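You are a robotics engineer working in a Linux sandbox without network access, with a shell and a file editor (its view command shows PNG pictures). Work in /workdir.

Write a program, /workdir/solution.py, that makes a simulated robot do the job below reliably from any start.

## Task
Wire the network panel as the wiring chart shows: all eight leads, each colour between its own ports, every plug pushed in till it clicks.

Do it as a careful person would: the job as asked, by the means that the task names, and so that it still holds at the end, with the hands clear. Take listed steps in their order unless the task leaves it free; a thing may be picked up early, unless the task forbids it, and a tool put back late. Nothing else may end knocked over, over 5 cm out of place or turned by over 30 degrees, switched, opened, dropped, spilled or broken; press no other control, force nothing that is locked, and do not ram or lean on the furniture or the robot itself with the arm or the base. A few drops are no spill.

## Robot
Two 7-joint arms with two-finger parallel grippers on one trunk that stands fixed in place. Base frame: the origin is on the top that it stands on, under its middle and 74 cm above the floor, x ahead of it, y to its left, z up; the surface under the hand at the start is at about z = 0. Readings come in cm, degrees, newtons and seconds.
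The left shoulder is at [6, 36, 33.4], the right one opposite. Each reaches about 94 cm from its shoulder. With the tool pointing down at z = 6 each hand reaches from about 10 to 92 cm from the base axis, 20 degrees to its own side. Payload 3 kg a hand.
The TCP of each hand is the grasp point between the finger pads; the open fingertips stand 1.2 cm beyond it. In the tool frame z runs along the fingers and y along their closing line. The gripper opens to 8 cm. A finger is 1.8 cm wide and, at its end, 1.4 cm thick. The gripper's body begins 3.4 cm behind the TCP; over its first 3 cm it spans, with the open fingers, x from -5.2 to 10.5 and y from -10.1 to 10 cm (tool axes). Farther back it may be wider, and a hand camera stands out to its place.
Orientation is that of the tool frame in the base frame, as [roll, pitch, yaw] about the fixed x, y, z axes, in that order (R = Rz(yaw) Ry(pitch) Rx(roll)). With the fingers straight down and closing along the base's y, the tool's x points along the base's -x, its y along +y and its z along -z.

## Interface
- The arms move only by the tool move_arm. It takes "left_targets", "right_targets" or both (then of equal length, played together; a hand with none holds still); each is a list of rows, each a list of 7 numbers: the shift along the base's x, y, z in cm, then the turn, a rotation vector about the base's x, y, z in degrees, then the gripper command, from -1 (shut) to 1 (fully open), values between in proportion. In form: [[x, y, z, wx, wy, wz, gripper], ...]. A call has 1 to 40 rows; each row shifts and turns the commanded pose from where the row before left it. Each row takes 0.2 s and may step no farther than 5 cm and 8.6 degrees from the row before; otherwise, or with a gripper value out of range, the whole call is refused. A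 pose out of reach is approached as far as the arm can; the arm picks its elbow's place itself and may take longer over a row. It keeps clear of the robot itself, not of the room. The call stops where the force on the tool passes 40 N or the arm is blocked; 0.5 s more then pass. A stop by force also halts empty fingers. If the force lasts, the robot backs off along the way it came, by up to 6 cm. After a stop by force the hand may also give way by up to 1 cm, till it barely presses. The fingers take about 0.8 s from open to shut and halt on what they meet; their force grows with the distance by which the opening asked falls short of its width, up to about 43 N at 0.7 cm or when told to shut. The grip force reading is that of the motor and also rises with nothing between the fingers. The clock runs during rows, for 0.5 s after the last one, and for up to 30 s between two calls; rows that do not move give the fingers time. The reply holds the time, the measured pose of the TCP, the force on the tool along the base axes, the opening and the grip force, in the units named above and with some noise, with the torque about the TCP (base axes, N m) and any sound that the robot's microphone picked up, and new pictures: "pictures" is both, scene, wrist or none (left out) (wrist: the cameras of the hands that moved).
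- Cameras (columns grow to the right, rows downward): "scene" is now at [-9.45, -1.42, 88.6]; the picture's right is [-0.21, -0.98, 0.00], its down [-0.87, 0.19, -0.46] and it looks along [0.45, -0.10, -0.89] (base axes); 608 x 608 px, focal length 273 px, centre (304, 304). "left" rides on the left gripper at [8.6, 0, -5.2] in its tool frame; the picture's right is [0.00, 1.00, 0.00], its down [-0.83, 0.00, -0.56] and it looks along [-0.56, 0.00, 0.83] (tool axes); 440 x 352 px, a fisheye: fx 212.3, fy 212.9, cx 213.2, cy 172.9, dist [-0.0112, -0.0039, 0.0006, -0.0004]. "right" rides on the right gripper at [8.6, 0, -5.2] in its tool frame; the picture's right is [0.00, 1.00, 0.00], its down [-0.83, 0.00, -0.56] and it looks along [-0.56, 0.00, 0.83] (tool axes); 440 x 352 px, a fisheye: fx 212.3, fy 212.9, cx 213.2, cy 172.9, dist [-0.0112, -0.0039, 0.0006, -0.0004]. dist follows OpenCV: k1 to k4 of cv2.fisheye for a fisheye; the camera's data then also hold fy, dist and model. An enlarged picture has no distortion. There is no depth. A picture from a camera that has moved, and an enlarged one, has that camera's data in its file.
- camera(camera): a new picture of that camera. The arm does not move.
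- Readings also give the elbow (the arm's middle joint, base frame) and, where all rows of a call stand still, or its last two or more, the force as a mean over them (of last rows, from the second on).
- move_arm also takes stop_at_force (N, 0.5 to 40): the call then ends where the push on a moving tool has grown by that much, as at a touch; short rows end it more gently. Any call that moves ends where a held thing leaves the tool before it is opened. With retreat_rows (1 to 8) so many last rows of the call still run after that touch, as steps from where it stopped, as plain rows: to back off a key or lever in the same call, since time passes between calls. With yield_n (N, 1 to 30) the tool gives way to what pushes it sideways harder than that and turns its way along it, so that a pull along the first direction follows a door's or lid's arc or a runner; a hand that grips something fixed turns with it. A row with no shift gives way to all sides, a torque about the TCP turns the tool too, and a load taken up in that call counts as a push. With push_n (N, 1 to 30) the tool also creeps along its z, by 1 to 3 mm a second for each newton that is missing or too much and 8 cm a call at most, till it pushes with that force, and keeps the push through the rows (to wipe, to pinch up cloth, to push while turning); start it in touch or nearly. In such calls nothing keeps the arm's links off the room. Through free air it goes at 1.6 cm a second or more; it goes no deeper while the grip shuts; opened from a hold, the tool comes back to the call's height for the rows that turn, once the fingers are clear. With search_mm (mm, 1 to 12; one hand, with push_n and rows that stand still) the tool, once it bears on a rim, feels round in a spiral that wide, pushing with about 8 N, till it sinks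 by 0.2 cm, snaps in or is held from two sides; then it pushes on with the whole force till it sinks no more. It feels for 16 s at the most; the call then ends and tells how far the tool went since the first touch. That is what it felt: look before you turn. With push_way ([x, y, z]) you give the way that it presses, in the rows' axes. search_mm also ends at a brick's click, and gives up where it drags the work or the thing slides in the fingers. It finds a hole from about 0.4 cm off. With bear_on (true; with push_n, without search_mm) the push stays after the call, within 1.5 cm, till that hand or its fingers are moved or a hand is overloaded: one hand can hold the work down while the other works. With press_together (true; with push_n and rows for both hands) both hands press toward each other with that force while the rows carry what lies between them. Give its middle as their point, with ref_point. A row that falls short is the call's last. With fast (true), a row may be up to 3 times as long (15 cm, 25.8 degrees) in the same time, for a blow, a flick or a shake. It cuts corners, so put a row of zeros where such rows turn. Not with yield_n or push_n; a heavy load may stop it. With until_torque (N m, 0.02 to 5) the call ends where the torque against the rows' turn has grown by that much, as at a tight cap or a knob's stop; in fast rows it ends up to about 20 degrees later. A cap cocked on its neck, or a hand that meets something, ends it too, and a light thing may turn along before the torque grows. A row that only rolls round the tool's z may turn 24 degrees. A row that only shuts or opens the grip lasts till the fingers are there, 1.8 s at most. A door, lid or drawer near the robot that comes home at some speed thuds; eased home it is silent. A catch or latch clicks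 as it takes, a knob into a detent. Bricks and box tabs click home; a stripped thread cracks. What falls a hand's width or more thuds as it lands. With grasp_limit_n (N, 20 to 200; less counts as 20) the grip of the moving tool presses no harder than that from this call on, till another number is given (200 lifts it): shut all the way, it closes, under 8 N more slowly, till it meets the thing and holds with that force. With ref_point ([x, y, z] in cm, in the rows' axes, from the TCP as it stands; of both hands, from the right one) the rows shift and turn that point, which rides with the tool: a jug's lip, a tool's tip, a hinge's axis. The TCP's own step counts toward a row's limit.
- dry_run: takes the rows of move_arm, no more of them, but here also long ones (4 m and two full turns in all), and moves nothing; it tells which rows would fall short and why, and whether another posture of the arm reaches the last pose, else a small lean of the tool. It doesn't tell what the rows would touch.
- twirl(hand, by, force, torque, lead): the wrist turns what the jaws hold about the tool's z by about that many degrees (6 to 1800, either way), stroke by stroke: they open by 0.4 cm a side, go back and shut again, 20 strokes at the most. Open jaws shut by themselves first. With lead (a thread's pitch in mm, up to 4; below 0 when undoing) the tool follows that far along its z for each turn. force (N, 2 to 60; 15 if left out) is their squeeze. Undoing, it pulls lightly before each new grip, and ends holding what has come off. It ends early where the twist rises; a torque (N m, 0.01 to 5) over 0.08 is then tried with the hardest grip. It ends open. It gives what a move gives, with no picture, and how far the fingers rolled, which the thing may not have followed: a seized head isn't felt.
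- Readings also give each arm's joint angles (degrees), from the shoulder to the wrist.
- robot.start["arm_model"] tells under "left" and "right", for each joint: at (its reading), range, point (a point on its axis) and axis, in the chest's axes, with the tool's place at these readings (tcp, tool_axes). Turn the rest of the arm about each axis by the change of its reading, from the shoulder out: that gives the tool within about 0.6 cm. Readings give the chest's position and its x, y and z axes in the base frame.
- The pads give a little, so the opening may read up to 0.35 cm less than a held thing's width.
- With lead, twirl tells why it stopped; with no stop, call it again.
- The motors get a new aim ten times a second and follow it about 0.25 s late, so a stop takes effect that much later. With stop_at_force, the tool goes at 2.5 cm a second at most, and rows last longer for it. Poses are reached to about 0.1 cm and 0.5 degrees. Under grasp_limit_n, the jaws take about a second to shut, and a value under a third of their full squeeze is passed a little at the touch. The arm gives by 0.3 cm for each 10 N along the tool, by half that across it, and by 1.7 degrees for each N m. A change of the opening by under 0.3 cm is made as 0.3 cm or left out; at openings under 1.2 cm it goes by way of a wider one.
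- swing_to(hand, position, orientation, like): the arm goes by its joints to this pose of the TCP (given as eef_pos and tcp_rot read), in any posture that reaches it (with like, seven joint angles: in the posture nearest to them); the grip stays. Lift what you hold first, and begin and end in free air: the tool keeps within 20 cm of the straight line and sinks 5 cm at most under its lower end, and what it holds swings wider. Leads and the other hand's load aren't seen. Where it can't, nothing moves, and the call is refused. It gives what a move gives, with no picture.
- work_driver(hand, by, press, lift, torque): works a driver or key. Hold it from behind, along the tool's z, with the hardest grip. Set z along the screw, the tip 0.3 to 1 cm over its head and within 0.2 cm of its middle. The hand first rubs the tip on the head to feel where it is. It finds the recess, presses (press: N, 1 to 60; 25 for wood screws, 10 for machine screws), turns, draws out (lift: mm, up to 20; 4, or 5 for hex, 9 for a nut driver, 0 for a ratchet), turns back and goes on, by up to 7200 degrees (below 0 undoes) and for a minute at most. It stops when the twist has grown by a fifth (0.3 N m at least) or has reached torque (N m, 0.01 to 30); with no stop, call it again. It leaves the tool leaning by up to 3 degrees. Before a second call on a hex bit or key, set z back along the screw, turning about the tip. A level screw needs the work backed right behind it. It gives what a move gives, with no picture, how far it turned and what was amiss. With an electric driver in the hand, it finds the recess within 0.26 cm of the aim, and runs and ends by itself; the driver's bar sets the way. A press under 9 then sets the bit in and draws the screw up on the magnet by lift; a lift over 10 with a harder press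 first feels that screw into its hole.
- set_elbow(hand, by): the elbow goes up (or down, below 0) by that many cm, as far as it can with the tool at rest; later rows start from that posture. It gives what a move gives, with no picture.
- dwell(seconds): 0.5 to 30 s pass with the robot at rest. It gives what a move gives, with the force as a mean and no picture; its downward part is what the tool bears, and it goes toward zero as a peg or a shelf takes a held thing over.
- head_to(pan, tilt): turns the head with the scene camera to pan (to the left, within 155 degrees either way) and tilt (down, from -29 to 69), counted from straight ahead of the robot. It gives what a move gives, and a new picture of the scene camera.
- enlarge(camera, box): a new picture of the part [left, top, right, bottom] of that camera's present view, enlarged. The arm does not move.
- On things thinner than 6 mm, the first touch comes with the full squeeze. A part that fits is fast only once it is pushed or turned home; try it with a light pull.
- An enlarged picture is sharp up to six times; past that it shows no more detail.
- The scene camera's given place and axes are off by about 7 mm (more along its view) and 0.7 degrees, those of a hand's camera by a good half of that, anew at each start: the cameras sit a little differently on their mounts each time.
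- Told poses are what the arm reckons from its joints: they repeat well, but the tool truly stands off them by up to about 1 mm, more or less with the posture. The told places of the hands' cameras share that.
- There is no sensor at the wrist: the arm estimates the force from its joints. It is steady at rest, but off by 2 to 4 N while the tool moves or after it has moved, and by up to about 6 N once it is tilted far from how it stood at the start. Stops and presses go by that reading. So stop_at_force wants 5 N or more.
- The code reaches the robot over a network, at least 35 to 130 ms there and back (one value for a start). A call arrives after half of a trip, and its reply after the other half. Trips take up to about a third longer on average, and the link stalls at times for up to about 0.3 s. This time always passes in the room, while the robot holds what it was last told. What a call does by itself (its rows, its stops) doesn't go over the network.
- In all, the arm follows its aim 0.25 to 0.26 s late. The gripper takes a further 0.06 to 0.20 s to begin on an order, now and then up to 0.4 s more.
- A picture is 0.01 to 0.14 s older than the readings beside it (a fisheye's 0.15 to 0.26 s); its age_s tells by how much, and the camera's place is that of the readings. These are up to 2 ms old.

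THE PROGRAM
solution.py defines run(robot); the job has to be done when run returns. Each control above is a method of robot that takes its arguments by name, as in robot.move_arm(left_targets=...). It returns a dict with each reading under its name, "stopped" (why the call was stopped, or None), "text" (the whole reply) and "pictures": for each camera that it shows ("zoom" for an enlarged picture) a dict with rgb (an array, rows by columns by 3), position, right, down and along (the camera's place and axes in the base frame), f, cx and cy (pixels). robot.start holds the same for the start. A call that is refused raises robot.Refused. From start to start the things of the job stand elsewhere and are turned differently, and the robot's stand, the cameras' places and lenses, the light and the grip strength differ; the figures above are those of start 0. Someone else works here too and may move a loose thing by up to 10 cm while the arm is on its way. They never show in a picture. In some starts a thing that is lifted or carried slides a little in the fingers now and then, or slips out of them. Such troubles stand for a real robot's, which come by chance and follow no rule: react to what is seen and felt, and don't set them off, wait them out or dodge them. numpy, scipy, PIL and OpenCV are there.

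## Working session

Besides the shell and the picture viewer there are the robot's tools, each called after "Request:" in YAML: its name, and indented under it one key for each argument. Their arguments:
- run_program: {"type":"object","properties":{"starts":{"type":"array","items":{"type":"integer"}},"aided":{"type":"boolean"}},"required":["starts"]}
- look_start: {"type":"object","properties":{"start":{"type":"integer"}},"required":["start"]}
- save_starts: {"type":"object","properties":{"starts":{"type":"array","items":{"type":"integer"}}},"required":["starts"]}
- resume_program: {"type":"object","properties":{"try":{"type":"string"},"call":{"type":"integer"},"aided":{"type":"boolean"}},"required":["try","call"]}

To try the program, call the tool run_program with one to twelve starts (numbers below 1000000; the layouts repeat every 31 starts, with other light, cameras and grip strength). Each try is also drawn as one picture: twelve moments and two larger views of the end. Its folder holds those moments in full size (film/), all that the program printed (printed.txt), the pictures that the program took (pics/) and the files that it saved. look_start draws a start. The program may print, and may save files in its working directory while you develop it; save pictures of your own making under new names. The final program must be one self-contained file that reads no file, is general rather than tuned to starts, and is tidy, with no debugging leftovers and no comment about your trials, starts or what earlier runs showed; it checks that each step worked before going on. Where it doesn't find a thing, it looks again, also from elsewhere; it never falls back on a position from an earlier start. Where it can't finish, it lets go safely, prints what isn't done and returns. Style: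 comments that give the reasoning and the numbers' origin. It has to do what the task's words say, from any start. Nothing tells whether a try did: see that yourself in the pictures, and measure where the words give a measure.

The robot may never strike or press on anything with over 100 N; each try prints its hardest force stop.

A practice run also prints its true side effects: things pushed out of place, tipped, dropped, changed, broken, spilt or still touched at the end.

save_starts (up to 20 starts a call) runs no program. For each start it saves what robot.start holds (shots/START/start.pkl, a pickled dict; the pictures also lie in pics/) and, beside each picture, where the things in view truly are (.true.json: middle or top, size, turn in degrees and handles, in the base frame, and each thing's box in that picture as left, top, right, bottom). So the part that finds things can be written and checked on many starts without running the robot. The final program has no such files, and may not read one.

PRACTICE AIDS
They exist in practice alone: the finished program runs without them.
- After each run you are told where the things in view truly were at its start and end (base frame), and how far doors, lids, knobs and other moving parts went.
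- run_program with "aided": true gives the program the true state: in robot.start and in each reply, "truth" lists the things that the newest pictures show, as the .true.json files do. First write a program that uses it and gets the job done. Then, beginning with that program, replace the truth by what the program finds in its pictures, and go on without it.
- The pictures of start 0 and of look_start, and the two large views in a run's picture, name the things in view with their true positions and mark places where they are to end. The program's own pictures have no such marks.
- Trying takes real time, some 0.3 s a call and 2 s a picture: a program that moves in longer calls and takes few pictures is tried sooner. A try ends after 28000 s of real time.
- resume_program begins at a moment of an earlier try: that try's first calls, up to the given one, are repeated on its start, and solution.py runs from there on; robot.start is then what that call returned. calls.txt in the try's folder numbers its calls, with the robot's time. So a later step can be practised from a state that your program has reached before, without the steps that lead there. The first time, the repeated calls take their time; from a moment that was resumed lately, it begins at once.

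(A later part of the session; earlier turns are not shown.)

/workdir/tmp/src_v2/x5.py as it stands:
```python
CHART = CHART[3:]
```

View /workdir/tmp/a.png

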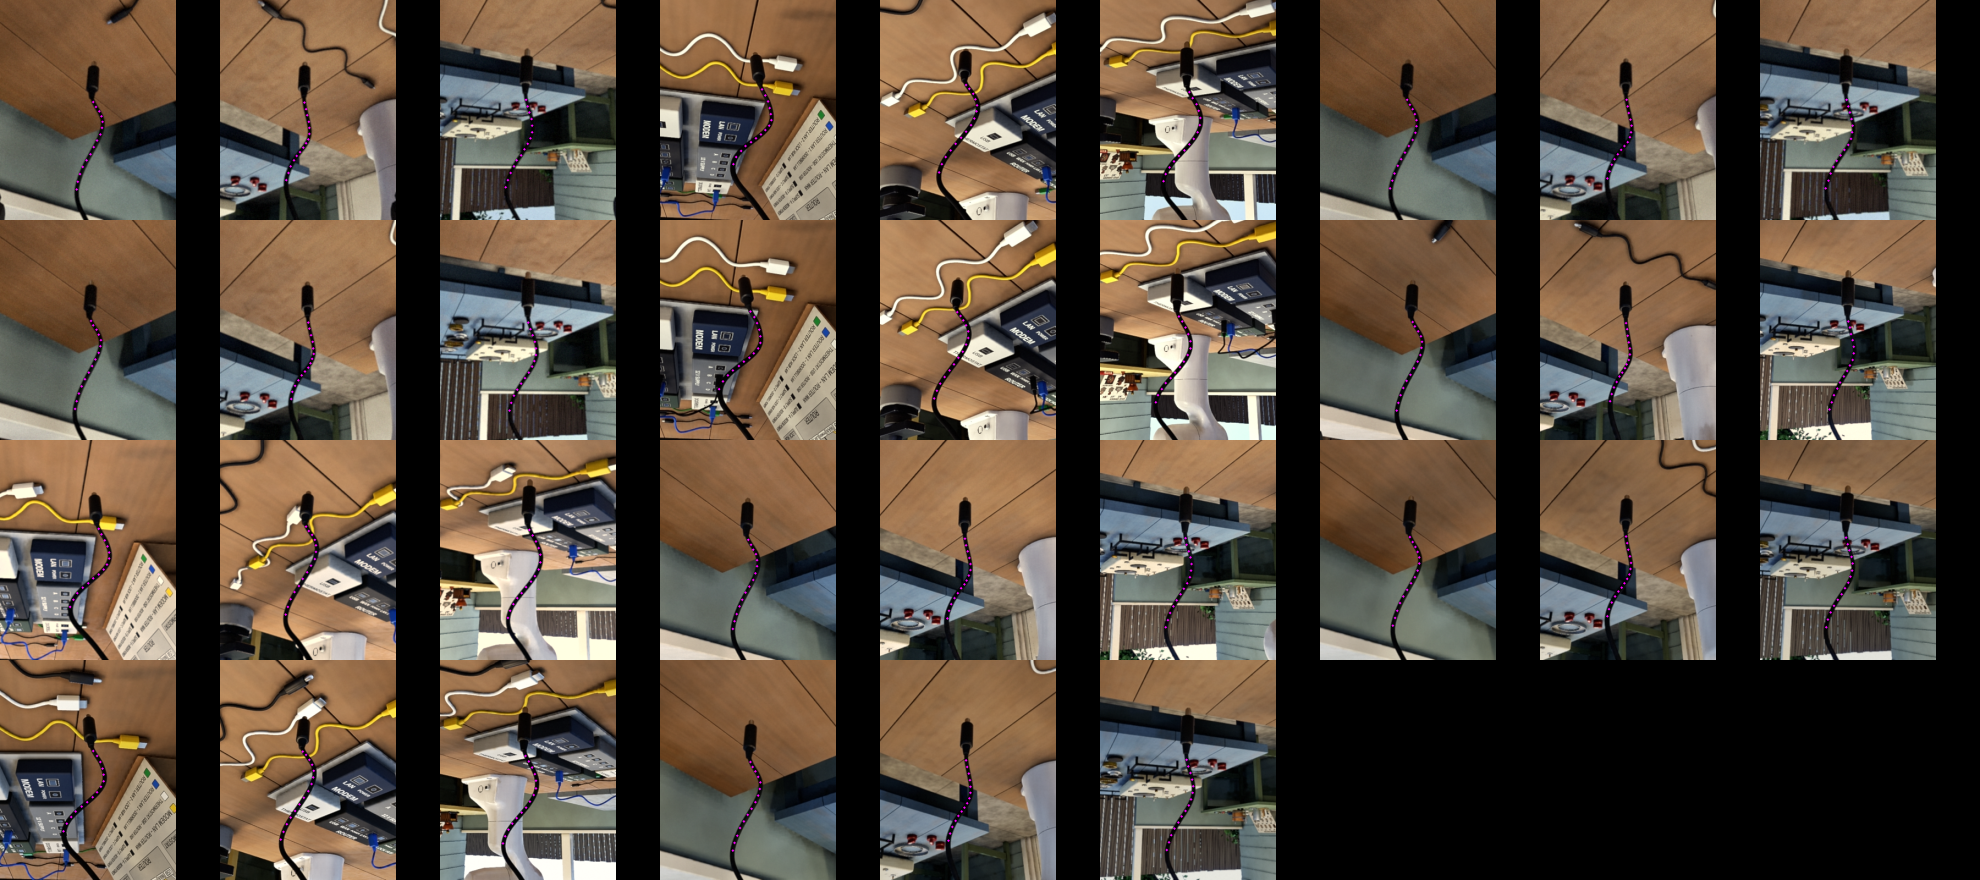

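```bash
cd /workdir && ls src tmp | head -100 && wc -l src/*.py && cat mk && cat src/a_*.py
```

```text
src:
a_base.py
b_panel.py
c_plug.py
d_table.py
e_job.py
x0.py
x1.py
x2.py
x3.py
x4.py
x5.py
x6.py
x9.py

tmp:
a.png
b.png
ba.py
ba0.pkl
base.py
dev.py
e012.pkl
geo.py
inhand.pkl
kin.py
lg.py
lib.py
m.py
m0.png
m1.png
mont.py
panels.npy
pf.py
pl.py
src_v1
src_v2
t1.py
t10.py
t11.py
t12.py
t13.py
t14.py
t15.py
t16.py
t17.py
t18.py
t19.py
t2.py
t20.py
t21.py
t22.py
t23.py
t24.py
t25.py
t26.py
t27.py
t28.py
t29.py
t3.py
t30.py
t31.py
t32.py
t4.py
t5.py
t6.py
t7.py
t8.py
t9.py
tile.py
  266 src/a_base.py
  144 src/b_panel.py
  238 src/c_plug.py
   79 src/d_table.py
  695 src/e_job.py
   36 src/x0.py
   58 src/x1.py
   85 src/x2.py
   22 src/x3.py
   22 src/x4.py
    2 src/x5.py
    8 src/x6.py
  125 src/x9.py
 1780 total
#!/bin/sh
cd /workdir
if [ "$1" = final ]; then cat src/[a-w]_*.py > solution.py; else cat src/[a-w]_*.py src/x9.py $@ > solution.py; fi
python -m pyflakes solution.py 2>/dev/null; python -c "import ast;ast.parse(open('solution.py').read())"
"""Wire the network panel."""
import cv2
import numpy as np
from scipy.optimize import least_squares
from scipy.spatial.transform import Rotation

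HANDS = ("left", "right")
SIDE = {"left": 1, "right": -1}
OTHER = {"left": "right", "right": "left"}
UP = np.array([0.0, 0.0, 1.0])

# The panel, in its own frame: origin at the router's POWER port, u toward the
# rear, v to the left. All lengths in this file are in cm.
TOP = 3.4  # height of the devices' tops, which the ports are flush with
PORTS = {
    "MODEM LAN": (11.2, 16.5, "lan"), "MODEM POWER": (11.2, 12.7, "power"),
    "SUPPLY A": (11.2, 5.4, "power"), "SUPPLY B": (11.2, 1.8, "power"),
    "SUPPLY C": (11.2, -1.8, "power"), "SUPPLY D": (11.2, -5.4, "power"),
    "DOORBELL POWER": (11.2, -12.7, "power"), "DOORBELL LAN": (11.2, -16.5, "lan"),
    "THERMOSTAT USB": (0, 14.8, "usb"), "ROUTER USB": (0, 6.8, "usb"),
    "ROUTER WAN": (0, 3.4, "lan"), "ROUTER POWER": (0, 0, "power"),
    "ROUTER LAN 1": (0, -3.4, "lan"), "ROUTER LAN 2": (0, -6.8, "lan"),
    "LOCK HUB POWER": (0, -12.9, "power"), "LOCK HUB LAN": (0, -16.7, "lan"),
}
# The devices' tops: u from, u to, v from, v to, brightness (1 is white).
DEVICES = [(6.0, 14.1, 10.3, 18.9, 0.15), (6.0, 14.1, -7.9, 7.9, 0.5), (6.0, 14.1, -18.9, -10.3, 1.0),
           (-5.0, 3.0, 10.7, 18.9, 1.0), (-5.0, 3.0, -8.9, 8.9, 0.15), (-5.0, 3.0, -18.9, -10.7, 0.25)]


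# ---------------------------------------------------------------- geometry

def turn(vector):
    """The rotation matrix of a rotation vector in degrees."""
    return cv2.Rodrigues(np.radians(np.asarray(vector, float)))[0]


def turn_between(a, b):
    """The rotation vector in degrees, about the base's axes, that takes frame a to frame b."""
    return np.degrees(Rotation.from_matrix(b @ a.T).as_rotvec())


def about_z(degrees):
    return turn([0, 0, degrees])


def unit(v):
    return v / np.linalg.norm(v)


def wrap(degrees, period=360):
    return (degrees + period / 2) % period - period / 2


def heading_of(v):
    return np.degrees(np.arctan2(v[1], v[0]))


def tool_frame(heading, lean=0.0):
    """Fingers down, the camera on the side of `heading`, the wrist leaning that way by `lean`."""
    return about_z(heading) @ turn([0, lean, 0]) @ np.diag([1.0, -1.0, -1.0])


def camera_side(pose):
    """The level direction in which a hand's camera stands out."""
    return unit(np.cross(UP, pose.R[:, 1]))


def bearing(hand, point):
    """The heading from a hand's shoulder to a point."""
    return heading_of(point - [6, 36 * SIDE[hand], 0])


def wrist_turn(hand, pose):
    """How far a hand's camera is turned outward from its arm; the last joint allows -29 to 299 degrees."""
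    return wrap(SIDE[hand] * (heading_of(camera_side(pose)) - bearing(hand, pose.p)) - 135) + 135


class Pose:
    """A rigid frame: origin p, axes in the columns of R."""

    def __init__(self, p, R):
        self.p, self.R = np.array(p, float), np.array(R, float)

    def __matmul__(self, other):
        return Pose(self.p + self.R @ other.p, self.R @ other.R)

    def inverse(self):
        return Pose(-self.R.T @ self.p, self.R.T)

    def outward(self, points):
        return np.asarray(points, float) @ self.R.T + self.p

    def inward(self, points):
        return (np.asarray(points, float) - self.p) @ self.R

    def shifted(self, by):
        return Pose(self.p + by, self.R)

    def nudged(self, x):
        """Shifted by x[:3] and turned by x[3:] (degrees), both in its own axes."""
        return self @ Pose(x[:3], turn(x[3:6]))


class View:
    """An undistorted picture and the camera that took it."""

    def __init__(self, picture, gains=1.0):
        self.rgb = np.uint8(np.minimum(picture["rgb"] * gains + 0.5, 255))
        self.f, self.centre = picture["f"], np.array([picture["cx"], picture["cy"]], float)
        self.camera = self.told = camera_of(picture)

    def project(self, points):
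        q = self.camera.inward(points)
        return self.centre + self.f * q[..., :2] / np.maximum(q[..., 2:], 1e-3)

    def ray(self, pixel):
        return unit(self.camera.R @ np.append((pixel - self.centre) / self.f, 1.0))

    def holds(self, pixels, margin=0):
        return ((pixels >= margin) & (pixels <= np.array(self.rgb.shape[1::-1]) - 1 - margin)).all(-1)

    def sample(self, image, points):
        uv = self.project(points).astype(np.float32)
        return cv2.remap(image, uv[..., 0], uv[..., 1], cv2.INTER_LINEAR, borderMode=cv2.BORDER_CONSTANT)


def camera_of(picture):
    axes = np.column_stack([picture["right"], picture["down"], picture["along"]])
    return Pose(picture["position"], Rotation.from_matrix(axes).as_matrix())


def level_grid(frame, u_range, v_range, per_cm):
    """Points on a frame's u-v plane, laid out as the pixels of a picture (rows: u, columns: v)."""
    u, v = (np.arange(round(a * per_cm), round(b * per_cm) + 1) / per_cm for a, b in (u_range, v_range))
    u, v = np.meshgrid(u, v, indexing="ij")
    return frame.outward(np.dstack([u, v, 0 * u]))


# ---------------------------------------------------------------- the robot

def eased(rows):
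    """The rows with each shift spread over a second: a hanging lead's period, so that it is not set swinging."""
    out = np.pad(np.array(rows), ((2, 2), (0, 0)))
    out[:, :3] = np.column_stack([np.convolve(shifts, np.ones(5) / 5) for shifts in np.array(rows).T[:3]])
    out[:, 6] = rows[0][6]
    return out.tolist()


class Rig:
    """The robot, with absolute poses and calibrated hand cameras."""

    def __init__(self, robot):
        self.robot, self.reply = robot, robot.start
        pictures = robot.start["pictures"]
        self.lens = {name: pictures[name] for name in HANDS + ("scene",)}
        self.mount = {h: self.pose(h).inverse() @ camera_of(pictures[h]) for h in HANDS}
        self.camera_error = {name: np.zeros(6) for name in self.lens}
        self.gains = {name: np.ones(3) for name in self.lens}  # of red, green and blue, to undo the colour cast
        self.opening = {h: 8 for h in HANDS}  # as last commanded
        self.aim = {h: self.pose(h) for h in HANDS}  # likewise: rows count from there, not from the reading
        self.sounds = []

    def pose(self, hand):
        angles = self.reply[hand + "_tcp_rot"]
        return Pose(self.reply[hand + "_eef_pos"], Rotation.from_euler("xyz", angles, degrees=True).as_matrix())

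    def width(self, hand):
        return self.reply[hand + "_opening"]

    def call(self, control, **arguments):
        reply = getattr(self.robot, control)(**arguments)
        self.reply = {**self.reply, **reply}
        self.sounds += [line for line in reply["text"].splitlines() if line.startswith("heard")]
        return reply

    def rows(self, paths, step=4.5, turn_step=8.0):
        """Rows of move_arm that lead the hands through their lists of poses, in step with each other."""
        rows = {h: [] for h in paths}
        at = dict(self.aim)
        for k in range(max(map(len, paths.values()))):
            goals = [path[min(k, len(path) - 1)] for path in paths.values()]
            legs = {h: np.append(g.p - at[h].p, turn_between(at[h].R, g.R)) for h, g in zip(paths, goals)}
            count = 1 + int(max(max(np.linalg.norm(d[:3]) / step, np.linalg.norm(d[3:]) / turn_step)
                                for d in legs.values()))
            for h, goal in zip(paths, goals):
                rows[h] += [[*map(float, legs[h] / count), self.opening[h] / 4 - 1]] * count
                at[h] = goal
        return rows

    def still(self, hand, count):
        return [[0.0] * 6 + [self.opening[hand] / 4 - 1]] * count

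    def move(self, paths, step=4.5, gently=False, **options):
        """Plays the paths; tells whether the hands arrived."""
        rows = {h: (eased(r) if gently else r) + self.still(h, 1) for h, r in self.rows(paths, step).items()}
        for first in range(0, len(next(iter(rows.values()))), 40):
            reply = self.call("move_arm", **{h + "_targets": r[first:first + 40] for h, r in rows.items()}, **options)
            if reply["stopped"] or "out of reach" in reply["text"]:
                self.aim.update({h: self.pose(h) for h in paths})
                return False
        for hand, (*_, goal) in paths.items():
            # A press or a stop leaves the commanded pose up to 1 cm off the measured one, which shows
            # in the next move's miss. A small miss is mostly friction, and is only partly believed.
            now, share = self.pose(hand), 0.3 if self.is_at(hand, goal, 0.25, 1.2) else 1
            self.aim[hand] = Pose(goal.p + share * (now.p - goal.p), turn(share * turn_between(goal.R, now.R)) @ goal.R)
        return all(self.is_at(h, path[-1], 1.6, 6) for h, path in paths.items())

    def is_at(self, hand, goal, cm=1.2, degrees=4):
        now = self.pose(hand)
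        return np.linalg.norm(now.p - goal.p) < cm and np.linalg.norm(turn_between(now.R, goal.R)) < degrees

    def reaches(self, paths):
        rows = self.rows(paths, step=400, turn_step=179)
        return "short" not in self.call("dry_run", **{h + "_targets": r for h, r in rows.items()})["text"]

    def is_contorted(self, hand):
        """The arm picks its own posture, and with use winds up its shoulder or flips its wrist."""
        _, _, shoulder, _, forearm, wrist, _ = self.reply[hand + "_joint angles"]
        return abs(shoulder) > 50 or abs(forearm) > 90 or wrist < 10

    def swing(self, hand, pose):
        """Goes by the joints to a pose, in the plain posture: the elbow up, between shoulder and hand."""
        like = [-SIDE[hand] * bearing(hand, pose.p), 0, 0, 120, 0, 60, np.clip(wrist_turn(hand, pose) - 180, -205, 115)]
        angles = Rotation.from_matrix(pose.R).as_euler("xyz", degrees=True)
        try:
            self.call("swing_to", hand=hand, position=pose.p.tolist(), orientation=angles.tolist(), like=[*map(float, like)])
        except self.robot.Refused:
            return
        self.aim[hand] = self.pose(hand)

    def grip(self, hand, opening):
        self.opening[hand] = min(opening, 8)
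        self.call("move_arm", **{hand + "_targets": self.still(hand, 3)})
        return self.width(hand)

    def press(self, hand, way, force, rows, **options):
        self.call("move_arm", **{hand + "_targets": self.still(hand, rows)},
                  push_n=force, push_way=[float(c) for c in way], **options)
        self.aim[hand] = self.pose(hand)

    def look(self, name, point, radius):
        """An enlarged picture of the ball of that radius around a point."""
        lens = self.lens[name]
        camera = camera_of(lens) if name == "scene" else self.pose(name) @ self.mount[name]
        q = camera.nudged(self.camera_error[name]).inward(point)
        if name == "scene":
            offset, half = q[:2] / q[2], radius / q[2]
        else:  # a fisheye's picture is proportional to the angle off its axis
            off_axis = max(np.hypot(q[0], q[1]), 1e-6)
            offset = q[:2] / off_axis * np.arctan2(off_axis, q[2])
            half = np.arctan(radius / np.linalg.norm(q))
        size = np.array(lens["rgb"].shape[1::-1])
        half = min(half * lens["f"], size.min() / 2)
        middle = np.clip([lens["cx"], lens["cy"]] + offset * lens["f"], half, size - half)
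        box = [int(round(c)) for c in (*(middle - half), *(middle + half))]
        view = View(self.call("enlarge", camera=name, box=box)["pictures"]["zoom"], self.gains[name])
        view.camera = view.told.nudged(self.camera_error[name])
        return view

    def heard(self, sound):
        """How often the microphone has picked up that sound."""
        return sum(line.count(sound) for line in self.sounds)

    def aimed_at(self, hand, point, distance, R):
        """The hand's pose, turned as R, that has the point on its camera's axis."""
        return Pose(point - R @ self.mount[hand].outward([0, 0, distance]), R)
```

```bash
cd /workdir && cat src/c_plug.py src/x9.py src/x5.py
```

```text
# ---------------------------------------------------------------- seeing plugs

# A plug's frame: origin in the middle of the body's front face, z toward the tip,
# y between the faces that are gripped. Sizes: the body's (x, y), then the metal tip's (x, y, length).
BODY_LENGTH, BOOT_LENGTH = 2.6, 0.9
PLUGS = {"lan": ((1.3, 1.5), (0.8, 1.17, 1.3)),
         "lan across": ((1.5, 1.3), (1.17, 0.8, 1.3)),  # the same plug, held by its broad faces
         "usb": ((1.0, 1.6), (0.45, 1.2, 0.9)),
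         "power": ((1.2, 1.2), (0.55, 0.55, 0.95))}
KIND = {"white": "usb", "yellow": "lan", "green": "lan", "blue": "lan", "black": "power"}


def plug_parts(kind):
    """The corners of three convex solids: body, boot and tip."""
    def ring(x, y, z, radius):  # a rectangle with rounded corners; a circle where they meet
        a = np.radians(np.arange(7.5, 360, 15))
        c, s = np.cos(a), np.sin(a)
        return np.column_stack([np.sign(c) * (x / 2 - radius) + radius * c,
                                np.sign(s) * (y / 2 - radius) + radius * s, 0 * a + z])

    def section(x, y, z, inset, radius):
        x, y = x - 2 * inset, y - 2 * inset
        return ring(x, y, z, x / 2 if kind == "power" else max(radius - inset, 0.005))
    (x, y), (tip_x, tip_y, tip_z) = PLUGS[kind]
    fillet = [(0, 0.1), (0.03, 0.03), (0.1, 0)]
    body = [section(x, y, z, inset, 0.1) for d, inset in fillet for z in (-d, d - BODY_LENGTH)]
    boot = [ring(0.75, 0.75, -BODY_LENGTH, 0.375), ring(0.5, 0.5, -BODY_LENGTH - BOOT_LENGTH, 0.25)]
    tip = [section(tip_x, tip_y, z, inset, 0) for z, inset in ((0, 0), (tip_z - 0.2, 0), (tip_z, 0.08))]
    return [np.vstack(part) for part in (body, boot, tip)]


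PARTS = {kind: plug_parts(kind) for kind in PLUGS}


def likeness(rgb, colour):
    """From 0 to 1, how much each pixel looks like a lead of that colour rather than the wooden table."""
    r, g, b = cv2.GaussianBlur(rgb.astype(np.float32), (0, 0), 0.8).transpose(2, 0, 1)
    total = r + g + b + 25
    level = total / np.percentile(total, 65)  # the cameras set their exposure anew for each picture

    def ramp(value, low, high):
        return np.clip((value - low) / (high - low), 0, 1)
    if colour == "yellow":
        return ramp((np.minimum(r, g) - b) / total, 0.16, 0.26)
    if colour == "green":
        return ramp((g - np.maximum(r, b)) / total, 0.03, 0.18)
    if colour == "blue":
        return ramp((b - np.maximum(r, g)) / total, 0.05, 0.22)
    if colour == "white":
        return ramp((np.maximum(r, g) - b) / total, 0.17, 0.08) * ramp((b - r) / total, 0.2, 0.1) * ramp(level, 0.6, 0.9)
    # Black plastic shines, so it is told by its lack of colour: wood stays red in the shade.
    redness = (r - b) / (total + 30)
    wood = np.clip(np.percentile(redness, 65), 0.17, 0.3)
    return ramp(redness / wood, 0.65, 0.35) * ramp(level, 1.0, 0.7) * ramp((np.maximum(g, b) - r) / total, 0.15, 0.08)


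def hull_of(view, points):
    """The points' outline in a view: their indices in order, and their pixels."""
    pixels = view.project(points).astype(np.float32)
    order = cv2.convexHull(pixels, returnPoints=False).ravel()
    return order, pixels[order]


def is_inside(polygon, pixels, margin):
    """Which pixels lie in a convex outline (as from hull_of), or within `margin` of it."""
    along = np.roll(polygon, -1, 0) - polygon
    outward = np.column_stack([along[:, 1], -along[:, 0]]) / (np.linalg.norm(along, axis=1)[:, None] + 1e-9)
    return (((pixels[:, None] - polygon) * outward).sum(2) < margin).all(1)


def outline(view, kind, plug):
    """Points on a plug's silhouette (in its frame), their outward normals in the view, and which are the tip's."""
    hulls = [hull_of(view, plug.outward(part)) for part in PARTS[kind]]
    per_cm = view.f / np.linalg.norm(plug.p - view.camera.p)
    points, normals, on_tip = [], [], []
    for index, (part, (order, polygon)) in enumerate(zip(PARTS[kind], hulls)):
        along = np.roll(polygon, -1, 0) - polygon
        lengths = np.linalg.norm(along, axis=1) + 1e-9
        ends = np.cumsum(lengths)
        at = np.arange(0, ends[-1], 0.1 * per_cm)
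        edge = np.searchsorted(ends, at)
        share = (1 - (ends[edge] - at) / lengths[edge])[:, None]
        corners = part[order]
        p = corners[edge] * (1 - share) + np.roll(corners, -1, 0)[edge] * share
        # Body and boot have one colour, and the body hides the tip's root.
        keep = ~is_inside(hulls[1 if index == 0 else 0][1], view.project(plug.outward(p)), 0.08 * per_cm)
        if index == 1:
            keep &= p[:, 2] > 0.05 - BODY_LENGTH - BOOT_LENGTH  # the cord goes on from there
        points.append(p[keep])
        normals.append((np.column_stack([along[:, 1], -along[:, 0]]) / lengths[:, None])[edge][keep])
        on_tip.append(np.full(keep.sum(), index == 2))
    return np.vstack(points), np.vstack(normals), np.concatenate(on_tip)


class Sight:
    """A view, prepared for fitting a plug of one colour."""

    def __init__(self, view, colour, kind):
        self.view, self.kind = view, kind
        # The square root evens out the contrast between dark and bright parts.
        self.tone = np.sqrt(cv2.GaussianBlur(view.rgb.astype(np.float32), (0, 0), 0.85) / 255)
        self.slopes = [cv2.Sobel(self.tone, cv2.CV_32F, *order) / 8 for order in ((1, 0), (0, 1))]
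        self.like = likeness(view.rgb, colour)
        if colour == "black":  # beyond the table much else lacks colour, but from the side a black lead is darker
            grey = self.tone.mean(2)
            self.like = (0.3 + 0.7 * self.like) * np.clip((0.8 - grey / np.percentile(grey, 65)) / 0.3, 0, 1)

    def edginess(self, points, normals):
        """From 0 to 1, how far an edge runs across these normals at each row of points; a faint one counts almost in full."""
        across = np.linalg.norm(sum(self.view.sample(slope, points) * normals[:, k, None] for k, slope in enumerate(self.slopes)), axis=2)
        return (across / (across + 0.015)).mean(1)

    def edges(self, plug, reach):
        """Seeks the plug's edge across its predicted outline, up to `reach` either way.

        Returns the outline's points and normals, the pixels found, their weights, the pixels per cm and which are the tip's."""
        points, normals, on_tip = outline(self.view, self.kind, plug)
        pixels = self.view.project(plug.outward(points))
        per_cm = self.view.f / np.linalg.norm(plug.p - self.view.camera.p)
        stride = max(reach * per_cm / 10, 0.35)
        steps = np.arange(-16, 17) * stride
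        uv = (pixels[:, None] + normals[:, None] * steps[:, None]).astype(np.float32)
        like, tone = (cv2.remap(image, uv[..., 0], uv[..., 1], cv2.INTER_LINEAR, borderMode=cv2.BORDER_REPLICATE)
                      for image in (self.like, self.tone))

        def drop(profile, width):  # the mean of `width` samples inside less that of as many outside
            return sum(profile[:, 5 - k:28 - k] - profile[:, 5 + k:28 + k] for k in range(1, width + 1)) / width
        contrast = np.linalg.norm(drop(tone, 2), axis=2)
        # An edge counts in full where the plug's colour ends at it. The metal tip mirrors
        # its surroundings, so its edges are taken by contrast alone, and only from close by.
        leaving = np.clip(drop(like, 5), 0, 1)
        trust = np.where(on_tip[:, None], 0.3 * (reach < 0.1), leaving + 0.15 * (reach < 0.1))
        strength = contrast * trust * np.exp(-0.5 * (np.arange(-11, 12) / 10) ** 2)
        best, row = strength[:, 1:-1].argmax(1) + 1, np.arange(len(points))
        a, b, c = (contrast[row, best + k] for k in (-1, 0, 1))
        shift = (best - 11 + np.clip(0.5 * (a - c) / np.minimum(a - 2 * b + c, -1e-6), -1, 1)) * stride
        weights = np.minimum(strength[row, best] / 0.06, 1) * self.view.holds(pixels, 3)
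        return points, normals, pixels + normals * shift[:, None], weights, per_cm, on_tip


def fit_plug(sights, guess):
    """Moves a plug's frame till its outline lies on the edges in all views.

    Returns the frame, the share of the outline of body and boot that lies on an edge, how well
    the tip's outline does, and how far the plug seems to have moved between the views."""
    # The unknowns, with how far each may be off: three shifts and three turns in the plug's
    # axes, how much blur has thinned it, and for each view a shift across the line of sight.
    spread = np.array([1, 1, 1, 15, 15, 30, 0.03] + [0.1] * 2 * len(sights))
    x = np.zeros(len(spread))

    def placed(x):
        return [guess.nudged(x).shifted(sight.view.camera.R[:, :2] @ shift) for sight, shift in zip(sights, x[7:].reshape(-1, 2))]

    def misses(x):
        return np.concatenate([((sight.view.project(plug.outward(points)) - pixels) * normals).sum(1) / per_cm - x[6]
                               for sight, plug, (points, normals, pixels, _, per_cm, _) in zip(sights, placed(x), found)])
    for reach in (0.4, 0.25, 0.15, 0.08, 0.05):
        found = [sight.edges(plug, reach) for sight, plug in zip(sights, placed(x))]
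        weights, scale = np.concatenate([f[3] for f in found]), reach / 3
        for _ in range(3):  # Gauss-Newton steps that give less weight to stray edges
            miss = misses(x)
            slopes = np.column_stack([(misses(x + d) - miss) / 0.01 for d in 0.01 * np.eye(len(x))])
            w = weights / (1 + (miss / scale) ** 2) / (3 * scale) ** 2
            x = x - np.linalg.solve(slopes.T * w @ slopes + np.diag(spread ** -2), slopes.T @ (w * miss) + x / spread ** 2)
    body = (weights * np.exp(-(misses(x) / 0.035) ** 2))[~np.concatenate([f[5] for f in found])].mean()
    tips = [sight.edginess(plug.outward(points[None, on_tip]), normals[on_tip])
            for sight, plug, (points, normals, *_, on_tip) in zip(sights, placed(x), found) if on_tip.any()]
    return guess.nudged(x), float(body), float(np.mean(tips or 0)), float(abs(x[7:]).max())


def fit_held(sight, guess):
    """A plug's frame in the fingers, where colour is no help, and how well its outline then lies on edges.

    The pads leave it free only to slide and tilt in their own plane. The camera looks along
    that plane, so one of the shifts shows only in the plug's size and the tilt hardly at all."""
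    points, normals, _ = outline(sight.view, sight.kind, guess)
    points = points * (0.98 if sight.kind == "power" else 0.99)  # the rounded edges mirror what lies behind them

    def best_of(middle, half_sizes, pitches):
        axes = [m + np.arange(-h, h + 1e-6, pitch) for m, h, pitch in zip(middle, half_sizes, pitches)]
        shifts = np.stack(np.meshgrid(*axes), -1).reshape(-1, 3)
        scores = sight.edginess(guess.outward(points + shifts[:, None]), normals)
        return shifts[scores.argmax()], float(scores.max())
    shift, _ = best_of((-0.2, 0, 0), (0.9, 0.15, 1.2), (0.1, 0.03, 0.04))
    shift, quality = best_of(shift, (0.12, 0.02, 0.04), (0.02, 0.01, 0.01))
    return guess.nudged([*shift, 0, 0, 0]), quality


def locate_plug(sights, middle, half_sizes):
    """The frame, but for its twist, of the plug that hangs within a box about `middle`, and how well it shows: 0 to 1."""
    axes = [np.arange(-half, half + 0.01, 0.25) for half in half_sizes]
    places = middle + np.stack(np.meshgrid(*axes, indexing="ij"), -1).reshape(len(axes[0]), -1, 3)
    # A cord with a kink tilts its plug by up to 40 degrees.
    tilts = [about_z(a) @ turn([tilt, 0, 0]) @ about_z(-a) @ tool_frame(0)
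             for tilt, pitch in ((0, 360), (18, 60), (36, 30)) for a in range(0, 360, pitch)]
    plugs = [Pose(middle, R).nudged([0, 0, BODY_LENGTH / 2, 0, 0, 0]) for R in tilts]
    totals, per_cm, half = 0, 12, 36  # the pictures are shrunk to 12 pixels a cm
    for sight in sights:
        view = sight.view
        scale = per_cm * np.linalg.norm(middle - view.camera.p) / view.f
        like = cv2.resize(sight.like, None, fx=scale, fy=scale, interpolation=cv2.INTER_AREA)
        pixels = np.float32((view.project(places) + 0.5) * scale - 0.5)
        scores = []
        for plug in plugs:  # all kinds are about as thick as the round one
            outlines = [(hull_of(view, plug.outward(part))[1] - view.project(middle)) * scale for part in PARTS["power"][:2]]
            body, boot = (cv2.fillConvexPoly(np.zeros((2 * half + 1,) * 2, np.float32), np.int32(o + half + 0.5), 1)
                          for o in outlines)
            inside = np.maximum(body, boot)
            around = (cv2.dilate(body, np.ones((15, 15))) - cv2.dilate(body, np.ones((5, 5)))) * (1 - inside)
            match = cv2.filter2D(like, -1, inside / inside.sum() - around / around.sum(), borderType=cv2.BORDER_CONSTANT)
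            scores.append(cv2.remap(np.maximum(match, 0), pixels[..., 0], pixels[..., 1], cv2.INTER_LINEAR))
        totals = totals + np.array(scores)
    tilt, *place = np.unravel_index(totals.argmax(), totals.shape)
    return plugs[tilt].shifted(places[tuple(place)] - middle), float(totals.max()) / len(sights)


def trace_cord(sights, plug):
    """Points along the first 9 cm of the cord, from a plug's boot on: the smooth course that most views show."""
    ridges = []
    for sight in sights:  # what has the lead's colour and is too thin to be anything else
        per_cm = sight.view.f / np.linalg.norm(plug.p - sight.view.camera.p)
        disc = cv2.getStructuringElement(cv2.MORPH_ELLIPSE, (int(0.55 * per_cm) * 2 + 1,) * 2)
        thin = sight.like - 0.7 * cv2.morphologyEx(sight.like, cv2.MORPH_OPEN, disc)
        ridges.append(cv2.GaussianBlur(thin, (0, 0), 0.12 * per_cm))
    bends = np.array([(a, b, 0) for a in range(-24, 25, 6) for b in range(-24, 25, 6)])  # degrees in a step of 0.6 cm
    turns = np.array([turn(bend) for bend in bends])
    boot = plug.nudged([0, 0, -BODY_LENGTH - BOOT_LENGTH, 0, 0, 0])
    courses, axes, totals = boot.p[None, None], boot.R[None], np.zeros(1)
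    for _ in range(15):  # each of the best courses so far is tried with each bend; it should lead upward
        turned = axes[:, None] @ turns
        ends = courses[:, -1:] - 0.6 * turned[..., 2]
        seen = np.mean([np.sqrt(sight.view.sample(ridge, ends) + 0.05) for sight, ridge in zip(sights, ridges)], axis=0)
        scores = totals[:, None] + seen - 2e-4 * (bends ** 2).sum(1) - 0.4 * turned[..., 2, 2]
        best = np.unravel_index(np.argsort(-scores.ravel())[:300], scores.shape)
        courses, axes, totals = np.hstack([courses[best[0]], ends[best][:, None]]), turned[best], scores[best]
    return courses[0, 1:]


# ======== development only
import pickle, time, traceback, sys
LOG = []
def flat(o):
    if isinstance(o, (View, Pose)): return {'_': type(o).__name__, **{k: flat(v) for k, v in o.__dict__.items()}}
    if isinstance(o, dict): return {k: flat(v) for k, v in o.items()}
    if isinstance(o, (list, tuple)): return [flat(v) for v in o]
    return o
def dgrip(g):
    t = g.inward([0,0,0]); return f"a{np.degrees(np.arctan2(g.R[0,2], g.R[2,2])):.1f} tcp{t.round(2)}"
def descr(p):
    z=p.R[:,2]; return f"{p.p.round(1)} ax{np.degrees(z[:2]).round(0)} hd{heading_of(p.R[:,0]):.0f}"
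JOB = []
def P(*a): print(f"[{JOB[0].rig.reply['clock']:.0f}s c{JOB[0].rig.n}]", *a)
_call = Rig.call
def call(self, control, **a):
    was = np.round(self.reply[a['hand'] + '_joint angles']).astype(int) if 'hand' in a else 0
    self.n = getattr(self, 'n', 0) + 1; t = time.time(); r = _call(self, control, **a)
    self.spent = getattr(self, 'spent', {}); self.spent[control] = round(self.spent.get(control, 0) + time.time() - t)
    if control == 'swing_to': P('swing', a['hand'], was, np.round(r[a['hand'] + '_joint angles']).astype(int))
    for l in r['text'].splitlines():
        if l.startswith('heard') and 'snap' not in l: P(l)
    if control != 'dry_run' and r['stopped'] and 'sank' not in r['stopped']: P('STOP', r['stopped'][:110])
    return r
Rig.call = call
_reaches = Rig.reaches
def reaches(self, paths):
    ok = _reaches(self, paths)
    if not ok and sys._getframe(1).f_code.co_name != 'way_to': P('no reach', sys._getframe(1).f_code.co_name, {h: p[-1].p.round(0).tolist() for h, p in paths.items()})
    return ok
Rig.reaches = reaches
_move = Rig.move
def move(self, paths, *a, **k):
    ok = _move(self, paths, *a, **k)
    if not ok:
        P('  text:', ' | '.join(l for l in self.reply['text'].splitlines() if not l.startswith(('left_', 'right_', 'clock', 'chest', 'head', 'stop', 'heard')) and 'allow' not in l)[:250])
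        for h, p in paths.items(): P('short', sys._getframe(2 if sys._getframe(1).f_code.co_name == 'go' else 1).f_code.co_name, h, p[-1].p.round(1), (self.pose(h).p - p[-1].p).round(1), turn_between(p[-1].R, self.pose(h).R).round(0), np.round(self.reply['left_joint angles']).astype(int), np.round(self.reply['right_joint angles']).astype(int))
    return ok
Rig.move = move
_look = Rig.look
def look(self, name, point, radius):
    v = _look(self, name, point, radius); j = JOB[0]
    LOG.append(dict(tag=sys._getframe(1).f_code.co_name, name=name, view=v, point=np.array(point), n=self.n, colour=getattr(j, 'colour', None),
                    tool=self.pose(name) if name != 'scene' else None, truth=self.reply.get('truth'), fits=[]))
    return v
Rig.look = look
_fit = fit_plug
def fit_plug(sights, guess, *a, **k):
    r = _fit(sights, guess, *a, **k); LOG[-1]['fits'].append((sights[0].kind, guess, *r)); return r
_press = Rig.press
def press(self, hand, way, force, rows, **o):
    n = self.heard('snap'); _press(self, hand, way, force, rows, **o); j = JOB[0]
    e = j.seat(hand).inverse() @ self.pose(hand) @ j.holds[hand].grip
    P('   press', force, 'search' if 'search_mm' in o else '', 'off', e.p[:2].round(2), 'depth', round(j.depth(hand), 2), turn_between(np.eye(3), e.R).round(1), 'SNAP' if self.heard('snap') > n else '')
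Rig.press = press
def wrapm(name, after):
    f = getattr(Wiring, name)
    def g(self, *a, **k):
        r = f(self, *a, **k); after(self, r, *a); return r
    setattr(Wiring, name, g)
wrapm('calibrate', lambda s, r, h, _: P('calib', h, r, s.rig.camera_error[h].round(2), s.panel[h].p.round(2) if r else '', s.rig.gains[h].round(2), s.rig.reply[h+'_joint angles']))
wrapm('survey', lambda s, r: P('chart', s.panel['left'].inward(s.chart.p).round(1), round(heading_of(s.panel['left'].R[:,0]),1), round(heading_of(s.chart.R[:,0]),1)))
wrapm('choose_seat', lambda s, r, h, p: P('==', p, h, *r))
def sp(s, r, v, kind, *a): LOG[-1].setdefault('spots', []).append((kind, r))
wrapm('spots', sp)
wrapm('grip_lying', lambda s, r, t, k, h, l: P(' gripped', h, k, 'lean', l, s.rig.pose(h).p.round(1), 'moved', (s.rig.pose(h).p - t.p)[:2].round(1), s.rig.width(h), [(round(a, 2), round(b, 2)) for a, b, _ in LOG[-1]['spots'][0][1][:2]]))
_locate = locate_plug
def locate_plug(sights, middle, half):
    r = _locate(sights, middle, half); LOG[-1]['located'] = r; return r
_see = Wiring.see_hanging
def see_hanging(self, h):
    n = len(LOG)
    try:
        r = _see(self, h); LOG[-1]['cord'] = r[1]; LOG[-1]['plug'] = r[0]; LOG[-1]['want'] = self.seats[h][0]; d = descr(r[0].shifted(-self.stage)); return r
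    except Trouble: d = 'none'; raise
    finally: P(' hang', h, d, [(round(e['located'][1], 2), round(max(f[3] for f in e['fits']), 2)) for e in LOG[n:] if e['fits']], [round(f[3], 2) for f in LOG[-1]['fits']])
Wiring.see_hanging = see_hanging
def bt(s, r, h, plug, cord, twist):
    c, path = plan_grip(h, s.seats[h][0], plug, cord); t = path[-1]
    P(' twist', twist, '>', r, f"cost {c:.1f} roll {np.degrees(np.arcsin(t.R[:,1] @ plug.R[:,2])):.0f} entry {(path[1].p - t.p) @ t.R[:,1]:.0f} crowd {crowding(path[1], cord):.1f} {crowding(t, cord):.1f}")
wrapm('best_twist', bt)
_aim = Wiring.aim_at_port
def aim_at_port(self, h):
    p = self.panel[h]; _aim(self, h); P('  port', p.inward(self.panel[h].p)[:2].round(2) if LOG[-1]['name'] != 'scene' else 'unseen')
Wiring.aim_at_port = aim_at_port
def insp(s, r):
    p = s.bare[1]; q = s.panel['left']; P(' panel', p.inward(q.p)[:2].round(2), round(turn_between(p.R, q.R)[2], 1), 'chart', p.inward(s.chart.p)[:2].round(1))
wrapm('inspect', insp)
_held = fit_held
def fit_held(view, kind, guess):
    r = _held(view, kind, guess); LOG[-1]['fits'].append((kind, guess, *r))
    P('  grip', LOG[-1]['name'], (LOG[-1]['tool'].inverse() @ r[0]).inward([0,0,0]).round(2), round(r[1], 2)); return r
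wrapm('lay_out', lambda s, r, h: P(' laid out'))
wrapm('unplug', lambda s, r, h: P(' unplugged'))
_grip = Rig.grip
def grip(self, hand, opening):
    me = sys._getframe(1).f_code.co_name == 'take_hanging' and opening == 0
    if me and EXTRA: self.look(hand, (self.pose(hand) @ GRIP).outward([0,0,-1.1]), 5)
    w = _grip(self, hand, opening)
    if me: P('  shut', w)
    return w
Rig.grip = grip
_recover = Wiring.recover
def recover(self, t):
    self.rig.look('scene', [35, 5, 5], 45); _recover(self, t); P(' holds', {h: (x.kind, x.fit_to_plug) for h, x in self.holds.items()})
Wiring.recover = recover
def save():
    j = JOB[0]; st = {k: v for k, v in j.__dict__.items() if k in ('panel', 'chart', 'stage', 'table')}
    st.update(camera_error=j.rig.camera_error, gains=j.rig.gains)
    pickle.dump(flat(dict(log=LOG, state=st)), open('log.pkl', 'wb'))
_init = Wiring.__init__
def init(self, robot): JOB.append(self); _init(self, robot); self.rig.n = 0
Wiring.__init__ = init
EXTRA = True
MOST_SECONDS = 1300
_run = run
def run(robot):
    t = time.time()
    try: _run(robot)
    except Exception: traceback.print_exc(file=sys.stdout)
    finally:
        j = JOB[0]; P('wall', round(time.time() - t), j.rig.spent)
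        save()
CHART = CHART[3:6]
MOST_SECONDS = 420
```

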